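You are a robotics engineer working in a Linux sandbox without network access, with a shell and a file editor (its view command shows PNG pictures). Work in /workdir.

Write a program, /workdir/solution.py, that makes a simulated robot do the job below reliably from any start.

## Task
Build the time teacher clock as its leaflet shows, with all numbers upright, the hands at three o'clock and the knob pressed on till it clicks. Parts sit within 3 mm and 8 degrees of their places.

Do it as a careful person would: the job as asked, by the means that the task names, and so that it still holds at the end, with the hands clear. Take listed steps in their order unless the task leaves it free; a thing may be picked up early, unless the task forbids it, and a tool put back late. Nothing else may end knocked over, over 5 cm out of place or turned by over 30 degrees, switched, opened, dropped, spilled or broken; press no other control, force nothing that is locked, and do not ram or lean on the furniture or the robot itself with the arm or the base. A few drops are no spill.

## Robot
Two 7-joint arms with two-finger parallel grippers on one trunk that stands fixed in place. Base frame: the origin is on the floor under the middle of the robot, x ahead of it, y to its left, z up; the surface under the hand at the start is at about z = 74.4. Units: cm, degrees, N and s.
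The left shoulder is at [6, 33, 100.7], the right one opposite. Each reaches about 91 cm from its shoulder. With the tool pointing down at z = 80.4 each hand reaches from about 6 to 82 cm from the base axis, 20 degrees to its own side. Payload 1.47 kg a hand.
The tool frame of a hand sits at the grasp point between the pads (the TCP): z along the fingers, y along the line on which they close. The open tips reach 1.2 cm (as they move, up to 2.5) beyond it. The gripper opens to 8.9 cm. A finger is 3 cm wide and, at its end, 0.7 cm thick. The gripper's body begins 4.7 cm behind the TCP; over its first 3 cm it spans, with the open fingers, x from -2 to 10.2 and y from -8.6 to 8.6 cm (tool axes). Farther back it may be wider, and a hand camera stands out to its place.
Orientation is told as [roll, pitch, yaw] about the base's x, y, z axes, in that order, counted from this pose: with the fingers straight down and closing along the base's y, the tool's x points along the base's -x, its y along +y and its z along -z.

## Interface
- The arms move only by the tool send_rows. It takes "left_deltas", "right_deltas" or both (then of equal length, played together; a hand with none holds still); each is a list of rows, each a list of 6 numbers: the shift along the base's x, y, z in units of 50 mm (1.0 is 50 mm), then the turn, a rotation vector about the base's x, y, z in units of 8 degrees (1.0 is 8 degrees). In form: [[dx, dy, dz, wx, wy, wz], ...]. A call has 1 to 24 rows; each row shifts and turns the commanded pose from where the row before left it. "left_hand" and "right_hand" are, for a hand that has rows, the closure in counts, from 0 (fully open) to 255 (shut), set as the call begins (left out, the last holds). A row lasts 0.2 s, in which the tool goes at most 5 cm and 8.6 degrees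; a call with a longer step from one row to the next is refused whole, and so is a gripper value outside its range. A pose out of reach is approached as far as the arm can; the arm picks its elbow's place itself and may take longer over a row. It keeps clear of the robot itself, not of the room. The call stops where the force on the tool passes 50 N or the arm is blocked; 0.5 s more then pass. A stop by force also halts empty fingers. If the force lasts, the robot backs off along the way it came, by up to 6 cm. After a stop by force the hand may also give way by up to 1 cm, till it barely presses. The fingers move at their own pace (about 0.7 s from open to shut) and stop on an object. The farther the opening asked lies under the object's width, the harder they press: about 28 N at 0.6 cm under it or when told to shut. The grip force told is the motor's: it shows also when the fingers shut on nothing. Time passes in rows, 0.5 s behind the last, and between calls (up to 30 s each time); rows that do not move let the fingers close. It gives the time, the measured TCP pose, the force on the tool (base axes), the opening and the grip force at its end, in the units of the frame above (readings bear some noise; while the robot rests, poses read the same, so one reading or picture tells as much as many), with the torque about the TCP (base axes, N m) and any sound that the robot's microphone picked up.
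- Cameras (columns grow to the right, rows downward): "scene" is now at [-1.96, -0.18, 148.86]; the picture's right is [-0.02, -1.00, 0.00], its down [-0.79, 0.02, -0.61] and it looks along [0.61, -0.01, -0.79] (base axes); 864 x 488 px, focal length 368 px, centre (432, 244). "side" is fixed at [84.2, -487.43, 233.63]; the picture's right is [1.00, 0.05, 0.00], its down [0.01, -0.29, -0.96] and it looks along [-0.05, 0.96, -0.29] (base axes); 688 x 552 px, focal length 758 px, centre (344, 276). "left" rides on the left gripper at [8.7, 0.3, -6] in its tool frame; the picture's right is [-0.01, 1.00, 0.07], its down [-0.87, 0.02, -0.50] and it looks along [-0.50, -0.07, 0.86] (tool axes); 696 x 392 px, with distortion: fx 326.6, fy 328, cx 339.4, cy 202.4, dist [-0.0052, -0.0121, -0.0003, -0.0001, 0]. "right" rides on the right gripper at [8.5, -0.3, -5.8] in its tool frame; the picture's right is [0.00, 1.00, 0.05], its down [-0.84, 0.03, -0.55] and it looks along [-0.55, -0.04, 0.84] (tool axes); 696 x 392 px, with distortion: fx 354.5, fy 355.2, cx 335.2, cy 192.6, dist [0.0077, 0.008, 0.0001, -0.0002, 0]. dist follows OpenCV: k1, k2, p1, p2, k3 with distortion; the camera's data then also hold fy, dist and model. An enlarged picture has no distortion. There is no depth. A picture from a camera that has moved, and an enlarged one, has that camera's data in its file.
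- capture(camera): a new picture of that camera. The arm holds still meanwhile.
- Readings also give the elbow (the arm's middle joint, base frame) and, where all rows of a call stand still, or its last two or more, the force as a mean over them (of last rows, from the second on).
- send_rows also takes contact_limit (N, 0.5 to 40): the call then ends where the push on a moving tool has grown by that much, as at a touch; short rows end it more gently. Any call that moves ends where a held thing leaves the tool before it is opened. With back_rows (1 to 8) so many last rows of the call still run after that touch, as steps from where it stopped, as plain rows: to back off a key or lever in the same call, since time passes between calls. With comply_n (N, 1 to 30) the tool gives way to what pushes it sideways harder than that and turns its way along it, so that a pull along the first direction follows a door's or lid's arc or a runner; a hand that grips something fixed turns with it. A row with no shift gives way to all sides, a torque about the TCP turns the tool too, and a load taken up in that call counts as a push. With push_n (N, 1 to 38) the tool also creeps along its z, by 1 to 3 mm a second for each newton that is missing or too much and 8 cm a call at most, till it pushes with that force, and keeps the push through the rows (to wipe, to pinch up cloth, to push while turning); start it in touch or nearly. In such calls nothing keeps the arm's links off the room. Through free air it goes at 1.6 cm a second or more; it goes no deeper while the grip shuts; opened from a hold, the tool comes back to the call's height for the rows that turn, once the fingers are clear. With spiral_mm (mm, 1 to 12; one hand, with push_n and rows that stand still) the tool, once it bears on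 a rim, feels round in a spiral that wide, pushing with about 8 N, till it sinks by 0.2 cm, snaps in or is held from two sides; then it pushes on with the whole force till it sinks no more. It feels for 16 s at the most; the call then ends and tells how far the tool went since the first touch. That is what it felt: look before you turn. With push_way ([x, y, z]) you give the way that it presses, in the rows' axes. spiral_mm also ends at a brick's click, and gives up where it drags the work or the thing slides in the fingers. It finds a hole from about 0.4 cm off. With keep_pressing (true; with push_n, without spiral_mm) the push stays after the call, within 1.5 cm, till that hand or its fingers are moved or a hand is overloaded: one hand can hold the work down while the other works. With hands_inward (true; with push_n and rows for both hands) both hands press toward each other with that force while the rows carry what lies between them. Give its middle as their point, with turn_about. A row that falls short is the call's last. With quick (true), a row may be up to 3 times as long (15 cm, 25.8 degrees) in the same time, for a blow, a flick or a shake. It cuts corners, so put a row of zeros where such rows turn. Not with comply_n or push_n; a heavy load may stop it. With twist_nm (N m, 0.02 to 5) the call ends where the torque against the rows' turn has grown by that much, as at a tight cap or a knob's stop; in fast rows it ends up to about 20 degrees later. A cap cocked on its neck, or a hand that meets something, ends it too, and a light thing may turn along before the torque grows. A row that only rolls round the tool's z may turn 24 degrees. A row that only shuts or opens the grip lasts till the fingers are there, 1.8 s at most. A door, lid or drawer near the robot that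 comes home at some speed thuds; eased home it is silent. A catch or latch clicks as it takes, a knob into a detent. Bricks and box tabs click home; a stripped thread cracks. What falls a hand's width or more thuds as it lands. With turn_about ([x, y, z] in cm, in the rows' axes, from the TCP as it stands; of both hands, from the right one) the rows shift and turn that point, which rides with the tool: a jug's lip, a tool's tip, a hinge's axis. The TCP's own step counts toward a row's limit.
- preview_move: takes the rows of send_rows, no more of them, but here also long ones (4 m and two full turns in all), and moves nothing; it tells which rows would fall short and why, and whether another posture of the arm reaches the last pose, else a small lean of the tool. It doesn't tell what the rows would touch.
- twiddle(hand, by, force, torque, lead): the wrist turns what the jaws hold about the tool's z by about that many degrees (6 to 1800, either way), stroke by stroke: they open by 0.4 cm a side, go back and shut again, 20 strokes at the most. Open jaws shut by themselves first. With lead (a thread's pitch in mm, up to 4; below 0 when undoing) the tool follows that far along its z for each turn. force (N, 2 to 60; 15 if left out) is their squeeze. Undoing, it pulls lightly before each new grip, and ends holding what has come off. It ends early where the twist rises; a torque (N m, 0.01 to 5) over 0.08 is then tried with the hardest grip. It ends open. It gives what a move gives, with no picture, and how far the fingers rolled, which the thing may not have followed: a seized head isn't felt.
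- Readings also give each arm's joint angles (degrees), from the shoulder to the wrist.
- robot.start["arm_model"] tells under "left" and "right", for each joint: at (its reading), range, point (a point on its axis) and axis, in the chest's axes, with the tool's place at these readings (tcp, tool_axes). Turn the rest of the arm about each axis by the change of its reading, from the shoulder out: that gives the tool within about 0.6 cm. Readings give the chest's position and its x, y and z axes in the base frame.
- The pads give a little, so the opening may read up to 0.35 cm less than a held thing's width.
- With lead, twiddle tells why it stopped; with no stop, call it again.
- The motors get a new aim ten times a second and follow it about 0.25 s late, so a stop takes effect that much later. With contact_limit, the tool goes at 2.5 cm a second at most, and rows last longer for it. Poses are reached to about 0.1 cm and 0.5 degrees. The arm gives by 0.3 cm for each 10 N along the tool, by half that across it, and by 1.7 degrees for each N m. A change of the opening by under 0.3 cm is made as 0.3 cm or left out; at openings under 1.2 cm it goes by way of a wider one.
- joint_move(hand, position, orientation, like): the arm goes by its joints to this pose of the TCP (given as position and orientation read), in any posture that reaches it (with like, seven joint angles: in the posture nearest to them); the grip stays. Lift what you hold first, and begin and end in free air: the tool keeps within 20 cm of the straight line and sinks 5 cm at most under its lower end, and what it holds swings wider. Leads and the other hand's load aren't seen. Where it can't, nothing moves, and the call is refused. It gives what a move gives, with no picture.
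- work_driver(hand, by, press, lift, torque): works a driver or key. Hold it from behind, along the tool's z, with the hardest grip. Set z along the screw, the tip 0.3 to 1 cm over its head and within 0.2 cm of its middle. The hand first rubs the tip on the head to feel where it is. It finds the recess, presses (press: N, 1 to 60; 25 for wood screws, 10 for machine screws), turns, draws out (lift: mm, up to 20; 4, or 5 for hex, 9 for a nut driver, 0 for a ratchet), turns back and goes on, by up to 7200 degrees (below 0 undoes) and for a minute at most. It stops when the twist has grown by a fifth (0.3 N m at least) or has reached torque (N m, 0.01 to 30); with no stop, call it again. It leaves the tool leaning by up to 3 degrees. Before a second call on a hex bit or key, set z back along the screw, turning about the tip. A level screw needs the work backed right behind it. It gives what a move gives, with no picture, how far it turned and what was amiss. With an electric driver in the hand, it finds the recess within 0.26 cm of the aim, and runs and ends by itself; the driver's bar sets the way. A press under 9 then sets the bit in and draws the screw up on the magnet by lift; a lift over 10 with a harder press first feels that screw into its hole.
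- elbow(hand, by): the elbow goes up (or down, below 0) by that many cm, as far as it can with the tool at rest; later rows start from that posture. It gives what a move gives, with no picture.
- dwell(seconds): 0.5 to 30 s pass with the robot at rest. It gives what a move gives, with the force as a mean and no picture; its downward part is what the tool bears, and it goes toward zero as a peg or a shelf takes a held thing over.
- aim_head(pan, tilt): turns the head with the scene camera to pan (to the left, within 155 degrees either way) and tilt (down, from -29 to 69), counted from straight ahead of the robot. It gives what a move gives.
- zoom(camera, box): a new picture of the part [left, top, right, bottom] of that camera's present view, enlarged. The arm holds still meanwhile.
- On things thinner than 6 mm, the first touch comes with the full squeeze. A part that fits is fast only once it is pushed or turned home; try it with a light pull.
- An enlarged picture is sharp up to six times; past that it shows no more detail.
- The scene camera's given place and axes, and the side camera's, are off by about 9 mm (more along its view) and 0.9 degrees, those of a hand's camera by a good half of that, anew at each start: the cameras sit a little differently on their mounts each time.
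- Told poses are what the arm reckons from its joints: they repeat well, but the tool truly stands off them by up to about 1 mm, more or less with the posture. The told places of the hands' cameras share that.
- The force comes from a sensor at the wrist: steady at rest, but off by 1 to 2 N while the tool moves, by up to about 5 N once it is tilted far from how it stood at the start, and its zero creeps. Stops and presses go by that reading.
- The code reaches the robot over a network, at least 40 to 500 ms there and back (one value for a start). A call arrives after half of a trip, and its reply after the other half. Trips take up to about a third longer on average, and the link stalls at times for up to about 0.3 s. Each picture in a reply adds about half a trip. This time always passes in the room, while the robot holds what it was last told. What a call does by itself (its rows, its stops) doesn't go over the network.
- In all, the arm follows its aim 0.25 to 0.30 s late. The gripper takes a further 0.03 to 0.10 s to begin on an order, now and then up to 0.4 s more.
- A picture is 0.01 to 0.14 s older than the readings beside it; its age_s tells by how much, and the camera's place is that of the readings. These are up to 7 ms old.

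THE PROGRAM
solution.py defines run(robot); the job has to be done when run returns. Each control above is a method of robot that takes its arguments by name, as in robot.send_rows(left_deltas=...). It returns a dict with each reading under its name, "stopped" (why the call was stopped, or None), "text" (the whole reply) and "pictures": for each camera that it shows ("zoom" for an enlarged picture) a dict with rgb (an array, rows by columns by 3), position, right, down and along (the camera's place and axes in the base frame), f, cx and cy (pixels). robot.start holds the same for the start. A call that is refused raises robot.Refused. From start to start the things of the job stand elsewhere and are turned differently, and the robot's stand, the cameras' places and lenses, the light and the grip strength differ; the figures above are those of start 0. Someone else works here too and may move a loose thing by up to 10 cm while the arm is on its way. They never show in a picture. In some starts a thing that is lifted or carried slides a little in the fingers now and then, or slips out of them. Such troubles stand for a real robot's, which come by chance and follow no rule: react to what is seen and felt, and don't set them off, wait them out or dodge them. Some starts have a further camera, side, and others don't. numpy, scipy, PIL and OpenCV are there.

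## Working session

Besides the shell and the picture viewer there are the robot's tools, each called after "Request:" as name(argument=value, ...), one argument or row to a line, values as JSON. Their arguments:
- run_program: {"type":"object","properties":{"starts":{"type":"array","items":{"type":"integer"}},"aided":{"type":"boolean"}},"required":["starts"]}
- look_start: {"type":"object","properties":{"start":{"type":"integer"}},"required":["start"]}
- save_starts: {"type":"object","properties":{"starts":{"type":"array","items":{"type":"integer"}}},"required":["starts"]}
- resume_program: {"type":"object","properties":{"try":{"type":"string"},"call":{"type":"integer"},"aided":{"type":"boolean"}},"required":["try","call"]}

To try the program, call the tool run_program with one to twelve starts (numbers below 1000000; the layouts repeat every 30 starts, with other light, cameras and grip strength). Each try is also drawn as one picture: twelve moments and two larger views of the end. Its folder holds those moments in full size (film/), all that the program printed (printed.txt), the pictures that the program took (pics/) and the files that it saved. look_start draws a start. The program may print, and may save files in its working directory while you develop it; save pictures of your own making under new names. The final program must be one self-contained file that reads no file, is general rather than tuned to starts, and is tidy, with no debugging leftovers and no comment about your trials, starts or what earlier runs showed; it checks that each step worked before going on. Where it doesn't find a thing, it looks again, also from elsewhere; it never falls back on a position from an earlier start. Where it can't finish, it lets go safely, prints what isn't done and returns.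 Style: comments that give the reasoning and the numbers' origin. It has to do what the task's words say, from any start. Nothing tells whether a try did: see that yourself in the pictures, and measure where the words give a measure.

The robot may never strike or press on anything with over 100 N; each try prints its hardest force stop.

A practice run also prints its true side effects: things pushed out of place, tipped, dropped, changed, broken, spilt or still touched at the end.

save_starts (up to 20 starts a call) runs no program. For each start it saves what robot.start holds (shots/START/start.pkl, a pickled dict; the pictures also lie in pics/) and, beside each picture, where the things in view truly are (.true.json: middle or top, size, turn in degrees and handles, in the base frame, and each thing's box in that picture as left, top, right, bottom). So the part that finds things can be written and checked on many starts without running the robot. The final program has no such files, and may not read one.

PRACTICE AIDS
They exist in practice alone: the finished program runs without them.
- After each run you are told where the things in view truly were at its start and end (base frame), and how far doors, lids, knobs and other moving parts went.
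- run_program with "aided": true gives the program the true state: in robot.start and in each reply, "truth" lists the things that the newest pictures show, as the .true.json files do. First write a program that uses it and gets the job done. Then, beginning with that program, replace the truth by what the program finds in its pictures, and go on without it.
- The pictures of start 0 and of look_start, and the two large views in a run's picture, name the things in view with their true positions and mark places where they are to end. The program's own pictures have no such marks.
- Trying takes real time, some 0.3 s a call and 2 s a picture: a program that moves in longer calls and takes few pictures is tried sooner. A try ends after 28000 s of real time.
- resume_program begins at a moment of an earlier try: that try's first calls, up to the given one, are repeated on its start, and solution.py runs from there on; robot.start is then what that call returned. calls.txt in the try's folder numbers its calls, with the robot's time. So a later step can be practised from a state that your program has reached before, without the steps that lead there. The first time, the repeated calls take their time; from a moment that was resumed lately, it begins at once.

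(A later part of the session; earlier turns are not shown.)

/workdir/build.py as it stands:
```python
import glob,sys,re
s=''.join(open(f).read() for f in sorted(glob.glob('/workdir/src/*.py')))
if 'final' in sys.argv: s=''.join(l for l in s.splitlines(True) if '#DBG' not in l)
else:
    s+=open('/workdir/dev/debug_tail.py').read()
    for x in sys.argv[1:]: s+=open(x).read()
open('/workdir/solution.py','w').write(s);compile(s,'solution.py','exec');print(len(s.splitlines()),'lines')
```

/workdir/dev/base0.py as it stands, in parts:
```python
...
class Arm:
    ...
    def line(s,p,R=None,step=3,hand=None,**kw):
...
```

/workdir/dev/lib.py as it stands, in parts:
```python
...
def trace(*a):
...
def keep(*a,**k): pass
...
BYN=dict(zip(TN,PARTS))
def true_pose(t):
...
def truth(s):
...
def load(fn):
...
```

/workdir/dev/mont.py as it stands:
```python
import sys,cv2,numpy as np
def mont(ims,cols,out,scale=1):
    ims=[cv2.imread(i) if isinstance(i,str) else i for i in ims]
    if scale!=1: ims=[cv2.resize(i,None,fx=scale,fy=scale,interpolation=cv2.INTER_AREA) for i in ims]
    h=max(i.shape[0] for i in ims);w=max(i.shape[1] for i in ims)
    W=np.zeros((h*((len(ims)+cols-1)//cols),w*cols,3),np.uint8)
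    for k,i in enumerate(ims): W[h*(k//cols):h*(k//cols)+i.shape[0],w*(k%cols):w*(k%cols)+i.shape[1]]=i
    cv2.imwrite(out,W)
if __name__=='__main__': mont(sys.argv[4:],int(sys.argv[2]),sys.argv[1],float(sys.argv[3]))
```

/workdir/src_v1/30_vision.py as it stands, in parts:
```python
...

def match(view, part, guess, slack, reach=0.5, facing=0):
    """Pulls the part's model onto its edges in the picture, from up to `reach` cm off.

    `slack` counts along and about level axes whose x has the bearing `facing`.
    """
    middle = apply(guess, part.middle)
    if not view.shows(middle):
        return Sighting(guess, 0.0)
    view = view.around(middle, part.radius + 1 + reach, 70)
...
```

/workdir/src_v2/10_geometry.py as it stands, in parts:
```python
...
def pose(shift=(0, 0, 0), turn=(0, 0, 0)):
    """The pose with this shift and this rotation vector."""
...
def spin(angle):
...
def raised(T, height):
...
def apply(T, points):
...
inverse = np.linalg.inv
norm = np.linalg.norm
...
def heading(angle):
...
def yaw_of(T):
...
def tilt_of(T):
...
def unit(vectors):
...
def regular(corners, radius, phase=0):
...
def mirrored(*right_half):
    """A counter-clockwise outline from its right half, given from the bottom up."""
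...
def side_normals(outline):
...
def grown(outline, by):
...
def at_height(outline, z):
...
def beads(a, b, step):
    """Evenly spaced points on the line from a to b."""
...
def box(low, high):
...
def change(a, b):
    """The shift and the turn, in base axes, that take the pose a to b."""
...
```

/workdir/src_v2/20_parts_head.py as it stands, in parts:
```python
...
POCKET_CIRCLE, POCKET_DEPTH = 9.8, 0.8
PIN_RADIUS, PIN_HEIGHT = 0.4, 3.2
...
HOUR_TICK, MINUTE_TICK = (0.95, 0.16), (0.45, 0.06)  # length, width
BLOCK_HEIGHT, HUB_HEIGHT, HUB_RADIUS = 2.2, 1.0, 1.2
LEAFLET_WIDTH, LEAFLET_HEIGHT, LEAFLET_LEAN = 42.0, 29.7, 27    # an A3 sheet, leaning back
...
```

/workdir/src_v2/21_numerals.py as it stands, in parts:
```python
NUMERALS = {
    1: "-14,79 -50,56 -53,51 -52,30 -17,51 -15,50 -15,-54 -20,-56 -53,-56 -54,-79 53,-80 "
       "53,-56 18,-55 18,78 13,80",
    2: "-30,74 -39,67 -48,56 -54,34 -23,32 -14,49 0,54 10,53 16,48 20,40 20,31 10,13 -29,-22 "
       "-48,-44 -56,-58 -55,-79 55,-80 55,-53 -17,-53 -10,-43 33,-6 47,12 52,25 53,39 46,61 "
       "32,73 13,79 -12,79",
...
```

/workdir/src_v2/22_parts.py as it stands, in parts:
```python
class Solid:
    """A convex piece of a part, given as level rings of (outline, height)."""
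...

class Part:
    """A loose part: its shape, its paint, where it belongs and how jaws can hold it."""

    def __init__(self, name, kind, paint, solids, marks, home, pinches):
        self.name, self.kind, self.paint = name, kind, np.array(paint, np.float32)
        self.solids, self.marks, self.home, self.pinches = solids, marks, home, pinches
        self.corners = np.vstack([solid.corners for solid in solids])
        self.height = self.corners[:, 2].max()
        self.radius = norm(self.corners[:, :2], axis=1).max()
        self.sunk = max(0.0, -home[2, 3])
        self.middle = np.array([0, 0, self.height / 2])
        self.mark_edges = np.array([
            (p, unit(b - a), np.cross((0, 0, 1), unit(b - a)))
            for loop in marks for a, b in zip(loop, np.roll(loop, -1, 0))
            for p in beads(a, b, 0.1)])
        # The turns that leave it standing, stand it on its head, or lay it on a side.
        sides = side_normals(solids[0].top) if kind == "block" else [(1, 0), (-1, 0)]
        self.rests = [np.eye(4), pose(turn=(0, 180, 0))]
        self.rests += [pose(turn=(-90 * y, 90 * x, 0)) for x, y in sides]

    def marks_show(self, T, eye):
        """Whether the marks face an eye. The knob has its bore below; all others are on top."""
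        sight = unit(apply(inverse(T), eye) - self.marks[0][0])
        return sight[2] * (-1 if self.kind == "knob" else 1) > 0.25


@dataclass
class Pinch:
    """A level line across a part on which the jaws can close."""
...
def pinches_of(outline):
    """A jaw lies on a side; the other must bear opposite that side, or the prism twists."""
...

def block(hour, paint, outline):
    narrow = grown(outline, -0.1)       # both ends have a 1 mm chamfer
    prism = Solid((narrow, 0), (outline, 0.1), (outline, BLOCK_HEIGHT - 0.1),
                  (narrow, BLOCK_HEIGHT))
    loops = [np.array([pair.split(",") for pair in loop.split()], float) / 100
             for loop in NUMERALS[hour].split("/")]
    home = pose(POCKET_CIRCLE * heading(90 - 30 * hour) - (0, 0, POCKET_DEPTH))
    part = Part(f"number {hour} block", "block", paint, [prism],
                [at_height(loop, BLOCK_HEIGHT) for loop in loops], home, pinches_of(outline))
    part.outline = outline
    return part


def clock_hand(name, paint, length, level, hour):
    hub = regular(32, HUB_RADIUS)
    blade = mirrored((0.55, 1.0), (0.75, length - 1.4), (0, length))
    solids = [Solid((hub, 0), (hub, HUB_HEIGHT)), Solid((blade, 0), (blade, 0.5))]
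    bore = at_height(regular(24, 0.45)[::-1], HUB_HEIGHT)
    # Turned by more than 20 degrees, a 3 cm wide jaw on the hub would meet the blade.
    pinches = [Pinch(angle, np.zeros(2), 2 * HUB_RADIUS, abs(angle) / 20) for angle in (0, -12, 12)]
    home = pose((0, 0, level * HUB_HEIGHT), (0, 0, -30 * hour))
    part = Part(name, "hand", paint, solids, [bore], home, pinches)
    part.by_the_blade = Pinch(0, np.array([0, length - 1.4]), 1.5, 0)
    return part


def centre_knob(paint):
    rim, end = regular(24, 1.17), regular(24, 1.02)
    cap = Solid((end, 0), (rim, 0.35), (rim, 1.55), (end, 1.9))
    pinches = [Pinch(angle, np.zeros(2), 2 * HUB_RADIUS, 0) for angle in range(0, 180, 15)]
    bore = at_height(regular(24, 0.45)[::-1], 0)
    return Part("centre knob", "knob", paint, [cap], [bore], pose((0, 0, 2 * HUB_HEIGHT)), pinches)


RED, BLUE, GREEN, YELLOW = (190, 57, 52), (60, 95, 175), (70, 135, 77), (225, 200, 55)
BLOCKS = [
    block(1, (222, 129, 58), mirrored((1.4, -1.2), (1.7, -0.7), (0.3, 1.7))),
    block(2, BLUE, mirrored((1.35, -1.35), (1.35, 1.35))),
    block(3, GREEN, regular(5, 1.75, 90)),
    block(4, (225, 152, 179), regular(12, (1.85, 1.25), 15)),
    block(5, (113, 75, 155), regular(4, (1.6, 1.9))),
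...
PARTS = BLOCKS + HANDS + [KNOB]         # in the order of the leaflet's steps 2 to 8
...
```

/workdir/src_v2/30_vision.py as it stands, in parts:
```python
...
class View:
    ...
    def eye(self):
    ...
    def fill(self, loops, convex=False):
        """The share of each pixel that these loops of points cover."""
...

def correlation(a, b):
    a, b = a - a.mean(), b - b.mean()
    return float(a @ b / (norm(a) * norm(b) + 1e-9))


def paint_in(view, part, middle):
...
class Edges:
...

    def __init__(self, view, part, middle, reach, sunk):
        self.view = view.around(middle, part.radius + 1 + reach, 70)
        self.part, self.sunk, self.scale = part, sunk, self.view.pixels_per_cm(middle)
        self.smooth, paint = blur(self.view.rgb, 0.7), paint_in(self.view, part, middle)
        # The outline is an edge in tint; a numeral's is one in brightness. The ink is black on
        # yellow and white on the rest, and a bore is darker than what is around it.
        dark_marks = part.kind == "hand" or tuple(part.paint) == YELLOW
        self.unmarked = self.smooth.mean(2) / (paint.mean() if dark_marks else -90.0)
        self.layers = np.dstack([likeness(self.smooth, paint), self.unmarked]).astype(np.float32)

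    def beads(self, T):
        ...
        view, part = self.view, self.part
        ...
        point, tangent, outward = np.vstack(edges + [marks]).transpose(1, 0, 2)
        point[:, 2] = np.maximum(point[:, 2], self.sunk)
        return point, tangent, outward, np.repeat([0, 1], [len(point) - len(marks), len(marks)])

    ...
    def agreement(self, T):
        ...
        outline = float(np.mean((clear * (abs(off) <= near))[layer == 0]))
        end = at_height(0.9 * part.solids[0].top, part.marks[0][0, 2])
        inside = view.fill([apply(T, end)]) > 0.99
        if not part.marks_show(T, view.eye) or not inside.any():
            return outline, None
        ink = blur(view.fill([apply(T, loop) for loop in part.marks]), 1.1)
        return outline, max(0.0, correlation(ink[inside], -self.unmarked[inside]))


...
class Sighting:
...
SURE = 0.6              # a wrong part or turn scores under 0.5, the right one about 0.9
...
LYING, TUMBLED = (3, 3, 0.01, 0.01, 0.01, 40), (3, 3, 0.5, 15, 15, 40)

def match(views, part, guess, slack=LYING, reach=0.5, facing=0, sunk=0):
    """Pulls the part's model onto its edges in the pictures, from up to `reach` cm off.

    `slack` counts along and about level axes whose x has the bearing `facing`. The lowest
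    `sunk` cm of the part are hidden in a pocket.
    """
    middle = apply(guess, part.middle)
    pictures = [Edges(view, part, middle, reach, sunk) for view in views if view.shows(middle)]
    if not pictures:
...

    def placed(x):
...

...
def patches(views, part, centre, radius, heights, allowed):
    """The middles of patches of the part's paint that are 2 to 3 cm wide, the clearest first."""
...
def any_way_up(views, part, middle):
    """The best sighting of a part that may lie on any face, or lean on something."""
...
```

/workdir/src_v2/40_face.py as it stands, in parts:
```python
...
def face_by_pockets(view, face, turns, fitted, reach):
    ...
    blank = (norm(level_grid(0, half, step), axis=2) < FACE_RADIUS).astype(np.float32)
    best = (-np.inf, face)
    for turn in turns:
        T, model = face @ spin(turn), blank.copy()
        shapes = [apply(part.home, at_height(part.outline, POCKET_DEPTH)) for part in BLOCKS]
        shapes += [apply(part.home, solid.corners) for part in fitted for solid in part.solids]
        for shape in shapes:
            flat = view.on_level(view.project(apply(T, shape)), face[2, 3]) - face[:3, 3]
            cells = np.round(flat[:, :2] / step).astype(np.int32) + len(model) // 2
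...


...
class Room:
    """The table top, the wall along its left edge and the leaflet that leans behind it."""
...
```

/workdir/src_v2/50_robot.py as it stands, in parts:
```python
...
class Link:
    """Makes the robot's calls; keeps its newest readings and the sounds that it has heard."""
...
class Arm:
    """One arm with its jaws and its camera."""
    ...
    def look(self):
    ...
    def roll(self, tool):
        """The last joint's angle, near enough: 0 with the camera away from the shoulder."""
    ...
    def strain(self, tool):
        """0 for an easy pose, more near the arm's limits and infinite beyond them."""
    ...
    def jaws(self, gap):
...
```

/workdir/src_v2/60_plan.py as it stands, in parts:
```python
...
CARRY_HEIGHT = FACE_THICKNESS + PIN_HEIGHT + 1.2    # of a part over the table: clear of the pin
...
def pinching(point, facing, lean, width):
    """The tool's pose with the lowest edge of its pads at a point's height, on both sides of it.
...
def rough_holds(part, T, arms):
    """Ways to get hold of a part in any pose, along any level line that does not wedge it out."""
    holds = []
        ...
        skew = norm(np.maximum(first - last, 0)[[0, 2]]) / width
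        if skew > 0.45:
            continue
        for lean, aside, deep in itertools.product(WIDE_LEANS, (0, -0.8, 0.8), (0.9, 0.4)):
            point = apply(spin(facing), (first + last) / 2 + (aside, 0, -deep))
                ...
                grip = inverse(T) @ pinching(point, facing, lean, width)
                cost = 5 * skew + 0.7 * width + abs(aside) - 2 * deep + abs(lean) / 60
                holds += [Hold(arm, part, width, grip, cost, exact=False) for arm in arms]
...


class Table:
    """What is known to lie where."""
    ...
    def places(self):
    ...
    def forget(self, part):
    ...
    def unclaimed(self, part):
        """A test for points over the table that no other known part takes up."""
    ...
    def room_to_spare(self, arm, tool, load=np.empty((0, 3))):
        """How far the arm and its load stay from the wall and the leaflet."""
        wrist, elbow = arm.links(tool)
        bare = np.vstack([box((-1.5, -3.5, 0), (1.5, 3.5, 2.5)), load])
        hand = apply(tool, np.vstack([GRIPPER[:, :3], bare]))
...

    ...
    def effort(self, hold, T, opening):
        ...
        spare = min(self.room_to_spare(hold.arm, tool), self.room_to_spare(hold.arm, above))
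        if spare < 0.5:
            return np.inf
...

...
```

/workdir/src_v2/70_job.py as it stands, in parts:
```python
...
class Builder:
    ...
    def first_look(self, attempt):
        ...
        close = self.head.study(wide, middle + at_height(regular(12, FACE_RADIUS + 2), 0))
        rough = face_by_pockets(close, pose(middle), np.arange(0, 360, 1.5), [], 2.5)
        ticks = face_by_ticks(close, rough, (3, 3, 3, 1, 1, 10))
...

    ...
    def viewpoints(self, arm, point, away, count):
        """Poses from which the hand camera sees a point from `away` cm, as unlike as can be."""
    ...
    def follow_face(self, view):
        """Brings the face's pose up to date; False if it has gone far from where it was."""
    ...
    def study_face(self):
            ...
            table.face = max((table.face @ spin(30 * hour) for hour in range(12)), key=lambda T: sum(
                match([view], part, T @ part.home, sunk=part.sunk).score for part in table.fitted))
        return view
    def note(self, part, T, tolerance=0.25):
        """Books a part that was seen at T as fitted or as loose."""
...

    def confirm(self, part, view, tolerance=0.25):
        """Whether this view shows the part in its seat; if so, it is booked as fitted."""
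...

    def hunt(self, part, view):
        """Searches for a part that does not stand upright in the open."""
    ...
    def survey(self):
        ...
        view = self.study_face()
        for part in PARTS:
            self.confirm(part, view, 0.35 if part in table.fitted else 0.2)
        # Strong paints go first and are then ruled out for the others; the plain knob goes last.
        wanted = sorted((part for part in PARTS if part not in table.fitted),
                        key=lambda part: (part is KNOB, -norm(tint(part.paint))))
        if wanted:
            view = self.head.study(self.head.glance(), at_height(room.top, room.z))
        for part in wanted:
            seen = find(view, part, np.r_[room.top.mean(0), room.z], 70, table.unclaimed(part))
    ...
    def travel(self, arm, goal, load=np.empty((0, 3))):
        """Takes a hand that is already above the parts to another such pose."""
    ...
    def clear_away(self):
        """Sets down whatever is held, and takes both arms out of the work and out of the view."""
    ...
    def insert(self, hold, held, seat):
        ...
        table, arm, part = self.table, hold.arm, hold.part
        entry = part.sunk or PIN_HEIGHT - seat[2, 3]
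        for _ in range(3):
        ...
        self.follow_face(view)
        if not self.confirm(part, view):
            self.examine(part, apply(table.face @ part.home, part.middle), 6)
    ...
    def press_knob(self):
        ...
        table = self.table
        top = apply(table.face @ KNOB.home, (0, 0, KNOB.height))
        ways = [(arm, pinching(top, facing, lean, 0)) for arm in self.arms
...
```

```bash
cd /workdir && cat > ed.py <<'E'
def sub(f,*pairs):
    import glob
    f=glob.glob(f'/workdir/src/{f}*')[0];s=open(f).read()
    for a,b in zip(pairs[::2],pairs[1::2]):
        try:
            if isinstance(a,tuple):
                i=s.index(a[0]);j=s.index(a[1],i+1) if a[1] else len(s);s=s[:i]+b+s[j:]
            else:
                s.index(a);s=s.replace(a,b)
        except ValueError: print('NOT FOUND',repr(a)[:150])
    open(f,'w').write(s)
E
python3 - <<'E'
from ed import sub
sub('20','BLOCK_HEIGHT, HUB_HEIGHT, HUB_RADIUS = 2.2, 1.0, 1.2','BLOCK_HEIGHT, KNOB_HEIGHT, HUB_HEIGHT, HUB_RADIUS = 2.2, 1.9, 1.0, 1.2')
sub('22',('class Part:','@dataclass'),'''class Shape:
    """What something looks like: convex solids in one paint, with level loops of marks."""

    def __init__(self, kind, paint, solids, marks=()):
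        self.kind, self.paint = kind, np.array(paint, np.float32)
        self.solids, self.marks = solids, marks
        self.corners = np.vstack([solid.corners for solid in solids])
        heights = solids[0].corners[:, 2]
        self.middle = np.r_[solids[0].top.mean(0), (heights.min() + heights.max()) / 2]
        self.radius = norm((self.corners - self.middle)[:, :2], axis=1).max()
        self.mark_edges = np.array([
            (p, unit(b - a), np.cross((0, 0, 1), unit(b - a)))
            for loop in marks for a, b in zip(loop, np.roll(loop, -1, 0))
            for p in beads(a, b, 0.1)]).reshape(-1, 3, 3)

    def marks_show(self, T, eye):
        """Whether the marks face an eye. The knob has its bore below; all others are on top."""
        if not self.marks:
            return False
        sight = unit(apply(inverse(T), eye) - self.marks[0][0])
        return sight[2] * (-1 if self.kind == "knob" else 1) > 0.25


class Part(Shape):
    """A part, with where it belongs, how jaws can hold it and what shows of it once it is home."""

    def __init__(self, name, kind, paint, solids, marks, home, pinches, visible=None):
        super().__init__(kind, paint, solids, marks)
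        self.name, self.home, self.pinches, self.visible = name, home, pinches, visible or self
        # The turns that leave it standing, stand it on its head, or lay it on a side.
        sides = side_normals(solids[0].top) if kind == "block" else [(1, 0), (-1, 0)]
        self.rests = [np.eye(4), pose(turn=(0, 180, 0))]
        self.rests += [pose(turn=(-90 * y, 90 * x, 0)) for x, y in sides]


''',('def block(','RED, BLUE'),'''def block(hour, paint, outline):
    narrow = grown(outline, -0.1)       # both ends have a 1 mm chamfer
    upper = (outline, BLOCK_HEIGHT - 0.1), (narrow, BLOCK_HEIGHT)
    numeral = [at_height(np.array([pair.split(",") for pair in loop.split()], float) / 100,
                         BLOCK_HEIGHT) for loop in NUMERALS[hour].split("/")]
    return Part(f"number {hour} block", "block", paint,
                [Solid((narrow, 0), (outline, 0.1), *upper)], numeral,
                home=pose(POCKET_CIRCLE * heading(90 - 30 * hour) - (0, 0, POCKET_DEPTH)),
                pinches=pinches_of(outline),
                visible=Shape("block", paint, [Solid((outline, POCKET_DEPTH), *upper)], numeral))


def clock_hand(name, paint, length, level, hour):
    outline = mirrored((0.55, 1.0), (0.75, length - 1.4), (0, length))
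    hub, blade = Solid((HUB, 0), (HUB, HUB_HEIGHT)), Solid((outline, 0), (outline, 0.5))
    # Turned by more than 20 degrees, a 3 cm wide jaw on the hub would meet the blade.
    pinches = [Pinch(angle, np.zeros(2), 2 * HUB_RADIUS, abs(angle) / 20) for angle in (0, -12, 12)]
    part = Part(name, "hand", paint, [hub, blade], [at_height(BORE, HUB_HEIGHT)],
                home=pose((0, 0, level * HUB_HEIGHT), (0, 0, -30 * hour)), pinches=pinches,
                visible=Shape("hand", paint, [blade]))
    part.by_the_blade = Pinch(0, np.array([0, length - 1.4]), 1.5, 0)
    return part


def centre_knob(paint):
    cap = Solid((HUB, 0), (HUB, 1.45), (grown(HUB, -0.2), KNOB_HEIGHT))
    pinches = [Pinch(angle, np.zeros(2), 2 * HUB_RADIUS, 0) for angle in range(0, 180, 15)]
    return Part("centre knob", "knob", paint, [cap], [at_height(BORE, 0)],
                home=pose((0, 0, 2 * HUB_HEIGHT)), pinches=pinches)


HUB, BORE = regular(28, HUB_RADIUS), regular(24, 0.45)[::-1]
''')
sub('40','''        shapes = [apply(part.home, at_height(part.outline, POCKET_DEPTH)) for part in BLOCKS]
        shapes += [apply(part.home, solid.corners) for part in fitted for solid in part.solids]
        for shape in shapes:
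''','''        for shape in shapes:
''','''    best = (-np.inf, face)
    for turn in turns:
''','''    stumps = [apply(part.home, part.visible.corners) for part in BLOCKS]
    shapes = [stump[stump[:, 2] < 0.1] for stump in stumps]
    shapes += [apply(seat, part.visible.corners) for part, seat in fitted.items()]
    best = (-np.inf, face)
    for turn in turns:
''')
sub('30','reach, sunk):','reach):','self.part, self.sunk, self.scale = part, sunk,','self.part, self.scale = part,','''        point[:, 2] = np.maximum(point[:, 2], self.sunk)
''','','facing=0, sunk=0)','facing=0)',''' The lowest
    `sunk` cm of the part are hidden in a pocket.''','','reach, sunk) for','reach) for',
'''        end = at_height(0.9 * part.solids[0].top, part.marks[0][0, 2])
        inside = view.fill([apply(T, end)]) > 0.99
        if not part.marks_show(T, view.eye) or not inside.any():
            return outline, None
''','''        if not part.marks_show(T, view.eye):
            return outline, None
        end = at_height(0.9 * part.solids[0].top, part.marks[0][0, 2])
        inside = view.fill([apply(T, end)]) > 0.99
''','''def correlation(a, b):
    a, b = a - a.mean(), b - b.mean()
''','''def correlation(a, b):
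    if len(a) < 20:
        return 0.0
    a, b = a - a.mean(), b - b.mean()
''')
sub('70',', 1.5), [], ',', 1.5), {}, ','match([view], part, T @ part.home, sunk=part.sunk)','match([view], part.visible, T @ part.home)',
'entry = part.sunk or PIN_HEIGHT - seat[2, 3]','entry = (0 if part.kind == "block" else PIN_HEIGHT) - seat[2, 3]','KNOB.height','KNOB_HEIGHT',
('    def confirm(','    def hunt('),'''    def confirm(self, part, views, tolerance=0.25):
        """Whether these views show the part in its seat; if so, it is booked as fitted."""
        table, slack = self.table, LYING if len(views) == 1 else (3, 3, 0.5, 2, 2, 40)
        home = table.face @ part.home
        seen = match(views, part.visible, home, slack)
        if part.kind == "hand" and seen.score < SURE:
            seen = max(match(views, part.visible, home @ spin(turn), slack)
                       for turn in range(0, 360, 8))
        trace("  confirm", part.name, round(seen.score, 2), change(home, seen.pose).round(2)[[0, 1, 5]])  #DBG
        keep("home", part, views[-1], seen.pose)  #DBG
        table.forget(part)
        if seen.score > 0.5:
            self.note(part, seen.pose, tolerance)
        table.loose.pop(part, None)
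        return part in table.fitted

    def examine(self, part, point, radius):
        """Looks from three sides for a part that may lie in any way; True if it is found."""
        table = self.table
        table.forget(part)
        arm, tools = max(((arm, self.viewpoints(arm, point, 21, 3)) for arm in self.arms),
                         key=lambda way: 100 * len(way[1]) - norm(point - way[0].shoulder))
        views = []
        for tool in tools:
            self.travel(arm, tool)
            arm.jaws(6)
            views.append(arm.look())
            keep("exam", part, views[-1], pose(point))  #DBG
        if any(self.follow_face(view) for view in views) and self.confirm(part, views):
            return True
        ground, best = np.r_[point[:2], table.room.z], Sighting(None, 0.0)
        heights = np.arange(0.5, CARRY_HEIGHT, 0.3)
        for middle in patches(views, part, ground, radius, heights, table.unclaimed(part))[:4]:
            best = max(best, any_way_up(views, part, middle))
            if best.score > SURE:
                break
        trace("  examine", part.name, point.round(1), round(best.score, 2), best.pose is not None and (best.pose[:3, 3].round(2), round(tilt_of(best.pose)), round(yaw_of(best.pose))))  #DBG
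        if best.score > (0.33 if part.kind == "block" else 0.5):
            self.note(part, best.pose)
            keep("found", part, views[-1], best.pose)  #DBG
        return part in table.places()

''',
'''        for part in PARTS:
            self.confirm(part, view, 0.35 if part in table.fitted else 0.2)
''','''        doubted = [part for part in list(table.fitted) if not self.confirm(part, [view], 0.35)]
        table.loose.clear()
        for part in doubted:    # it may only be hidden, as a hand is behind the knob
            self.examine(part, apply(table.face @ part.home, part.middle), 4)
''','if part not in table.fitted),\n                        key','if part not in table.places()),\n                        key',
'''        if wanted:
            view =''','''        if wanted:
            self.clear_away()
            view =''','self.confirm(part, view):','self.confirm(part, [view]):')
sub('60','''        if skew > 0.45:
            continue
''','','cost = 5 * skew + 0.7','cost = 4 * min(skew, 0.5) + 0.7','along any level line that does not wedge it out."""','along any level line.\n\n    The best have contacts that face each other, on a narrow width, deep between the pads.\n    """')
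E
cd dev; for k in 2 3 4 5 6 7 8 9 10 11 12 13 14 15 16 17 18 19 20; do python3 t_plan.py $k 8; done 2>&1 | grep -e X -e N -e rror; grep -n '\.height' ../src/*; cd ..; python3 build.py
```

```text
8 2s NOWAY the fingers cannot get at the number 10 block[90.9 20.2] l15>l15 0.02
8 2s NOWAY the fingers cannot get at the number 7 block[90.9 20.2] r37(3) 0.01
1889 lines
```

```bash
cd /workdir/dev && cat > t_tmp.py <<'E'
from lib import *
RM=pickle.load(open('../data/rooms.pkl','rb'))
class Rb: pass
s=8
TR=truth(s);rb=Rb();rb.start=pickle.load(open(f'../shots/{s}/start.pkl','rb'));L=Link(rb);arms=[Arm(L,x) for x in('left','right')]
R=Room.__new__(Room);R.__dict__=RM[s];tb=Table(R,true_pose(TR['wooden clock face']))
print(R.sheet,[t for n,t in TR.items() if n not in BYN and 'face' not in n])
a=arms[0]
for lean in (30,37,45,54,62):
    print(lean,[(f,round(float(a.strain(raised(T,6.4))),1),round(float(tb.room_to_spare(a,T)),1)) for f in range(-40,50,10) for T in [pinching(np.array([90.9,20.2,R.z+.3]),f,lean,2.7)]])
E
python3 t_tmp.py
```

```text
[[ 85.767 -25.987  74.7  ]
 [ 99.242 -26.458 101.163]
 [100.708  15.517 101.163]
 [ 87.233  15.987  74.7  ]] []
30 [(-40, inf, -0.9), (-30, inf, -0.4), (-20, inf, 0.2), (-10, inf, 0.4), (0, inf, 0.2), (10, inf, -0.7), (20, inf, -1.5), (30, inf, -2.4), (40, inf, -3.3)]
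37 [(-40, inf, 0.0), (-30, inf, 0.2), (-20, inf, 0.2), (-10, inf, 0.4), (0, inf, 0.6), (10, inf, -0.3), (20, inf, -1.2), (30, inf, -2.1), (40, inf, -3.1)]
45 [(-40, inf, 0.2), (-30, 0.4, 0.2), (-20, 0.1, 0.2), (-10, 0.1, 0.4), (0, 0.1, 0.7), (10, 0.3, 0.1), (20, inf, -0.9), (30, inf, -1.9), (40, inf, -2.9)]
54 [(-40, 0.4, 0.3), (-30, 0.4, 0.2), (-20, 0.5, 0.3), (-10, 0.6, 0.5), (0, 0.5, 0.7), (10, inf, 0.3), (20, 0.3, -0.7), (30, inf, -1.7), (40, inf, -2.8)]
62 [(-40, inf, 0.3), (-30, inf, 0.3), (-20, 0.9, 0.3), (-10, 1.0, 0.5), (0, 1.0, 0.7), (10, inf, 0.3), (20, inf, -0.6), (30, inf, -1.7), (40, inf, -2.8)]
```

View /workdir/runs/017_start8/film.png

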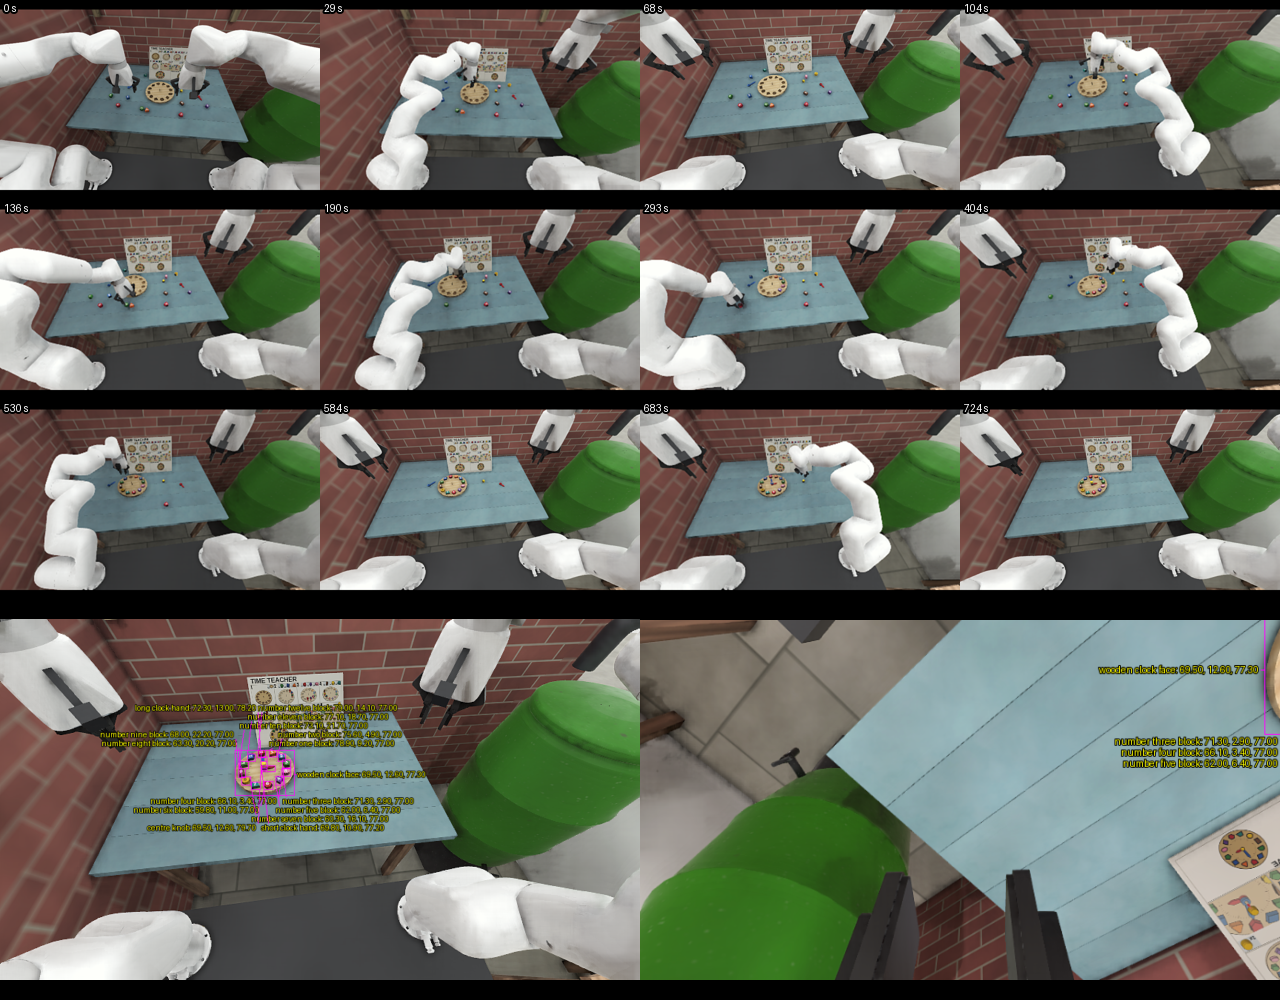

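```bash
cd /workdir && python3 - <<'E'
from ed import sub
sub('60','box((-1.5, -3.5, 0), (1.5, 3.5, 2.5))','box((-1.5, -3.3, 0), (1.5, 3.3, 2.5))','if spare < 0.5:','if spare < max(0, 0.5 - self.shake):')
E
python3 build.py
```

```text
1889 lines
```

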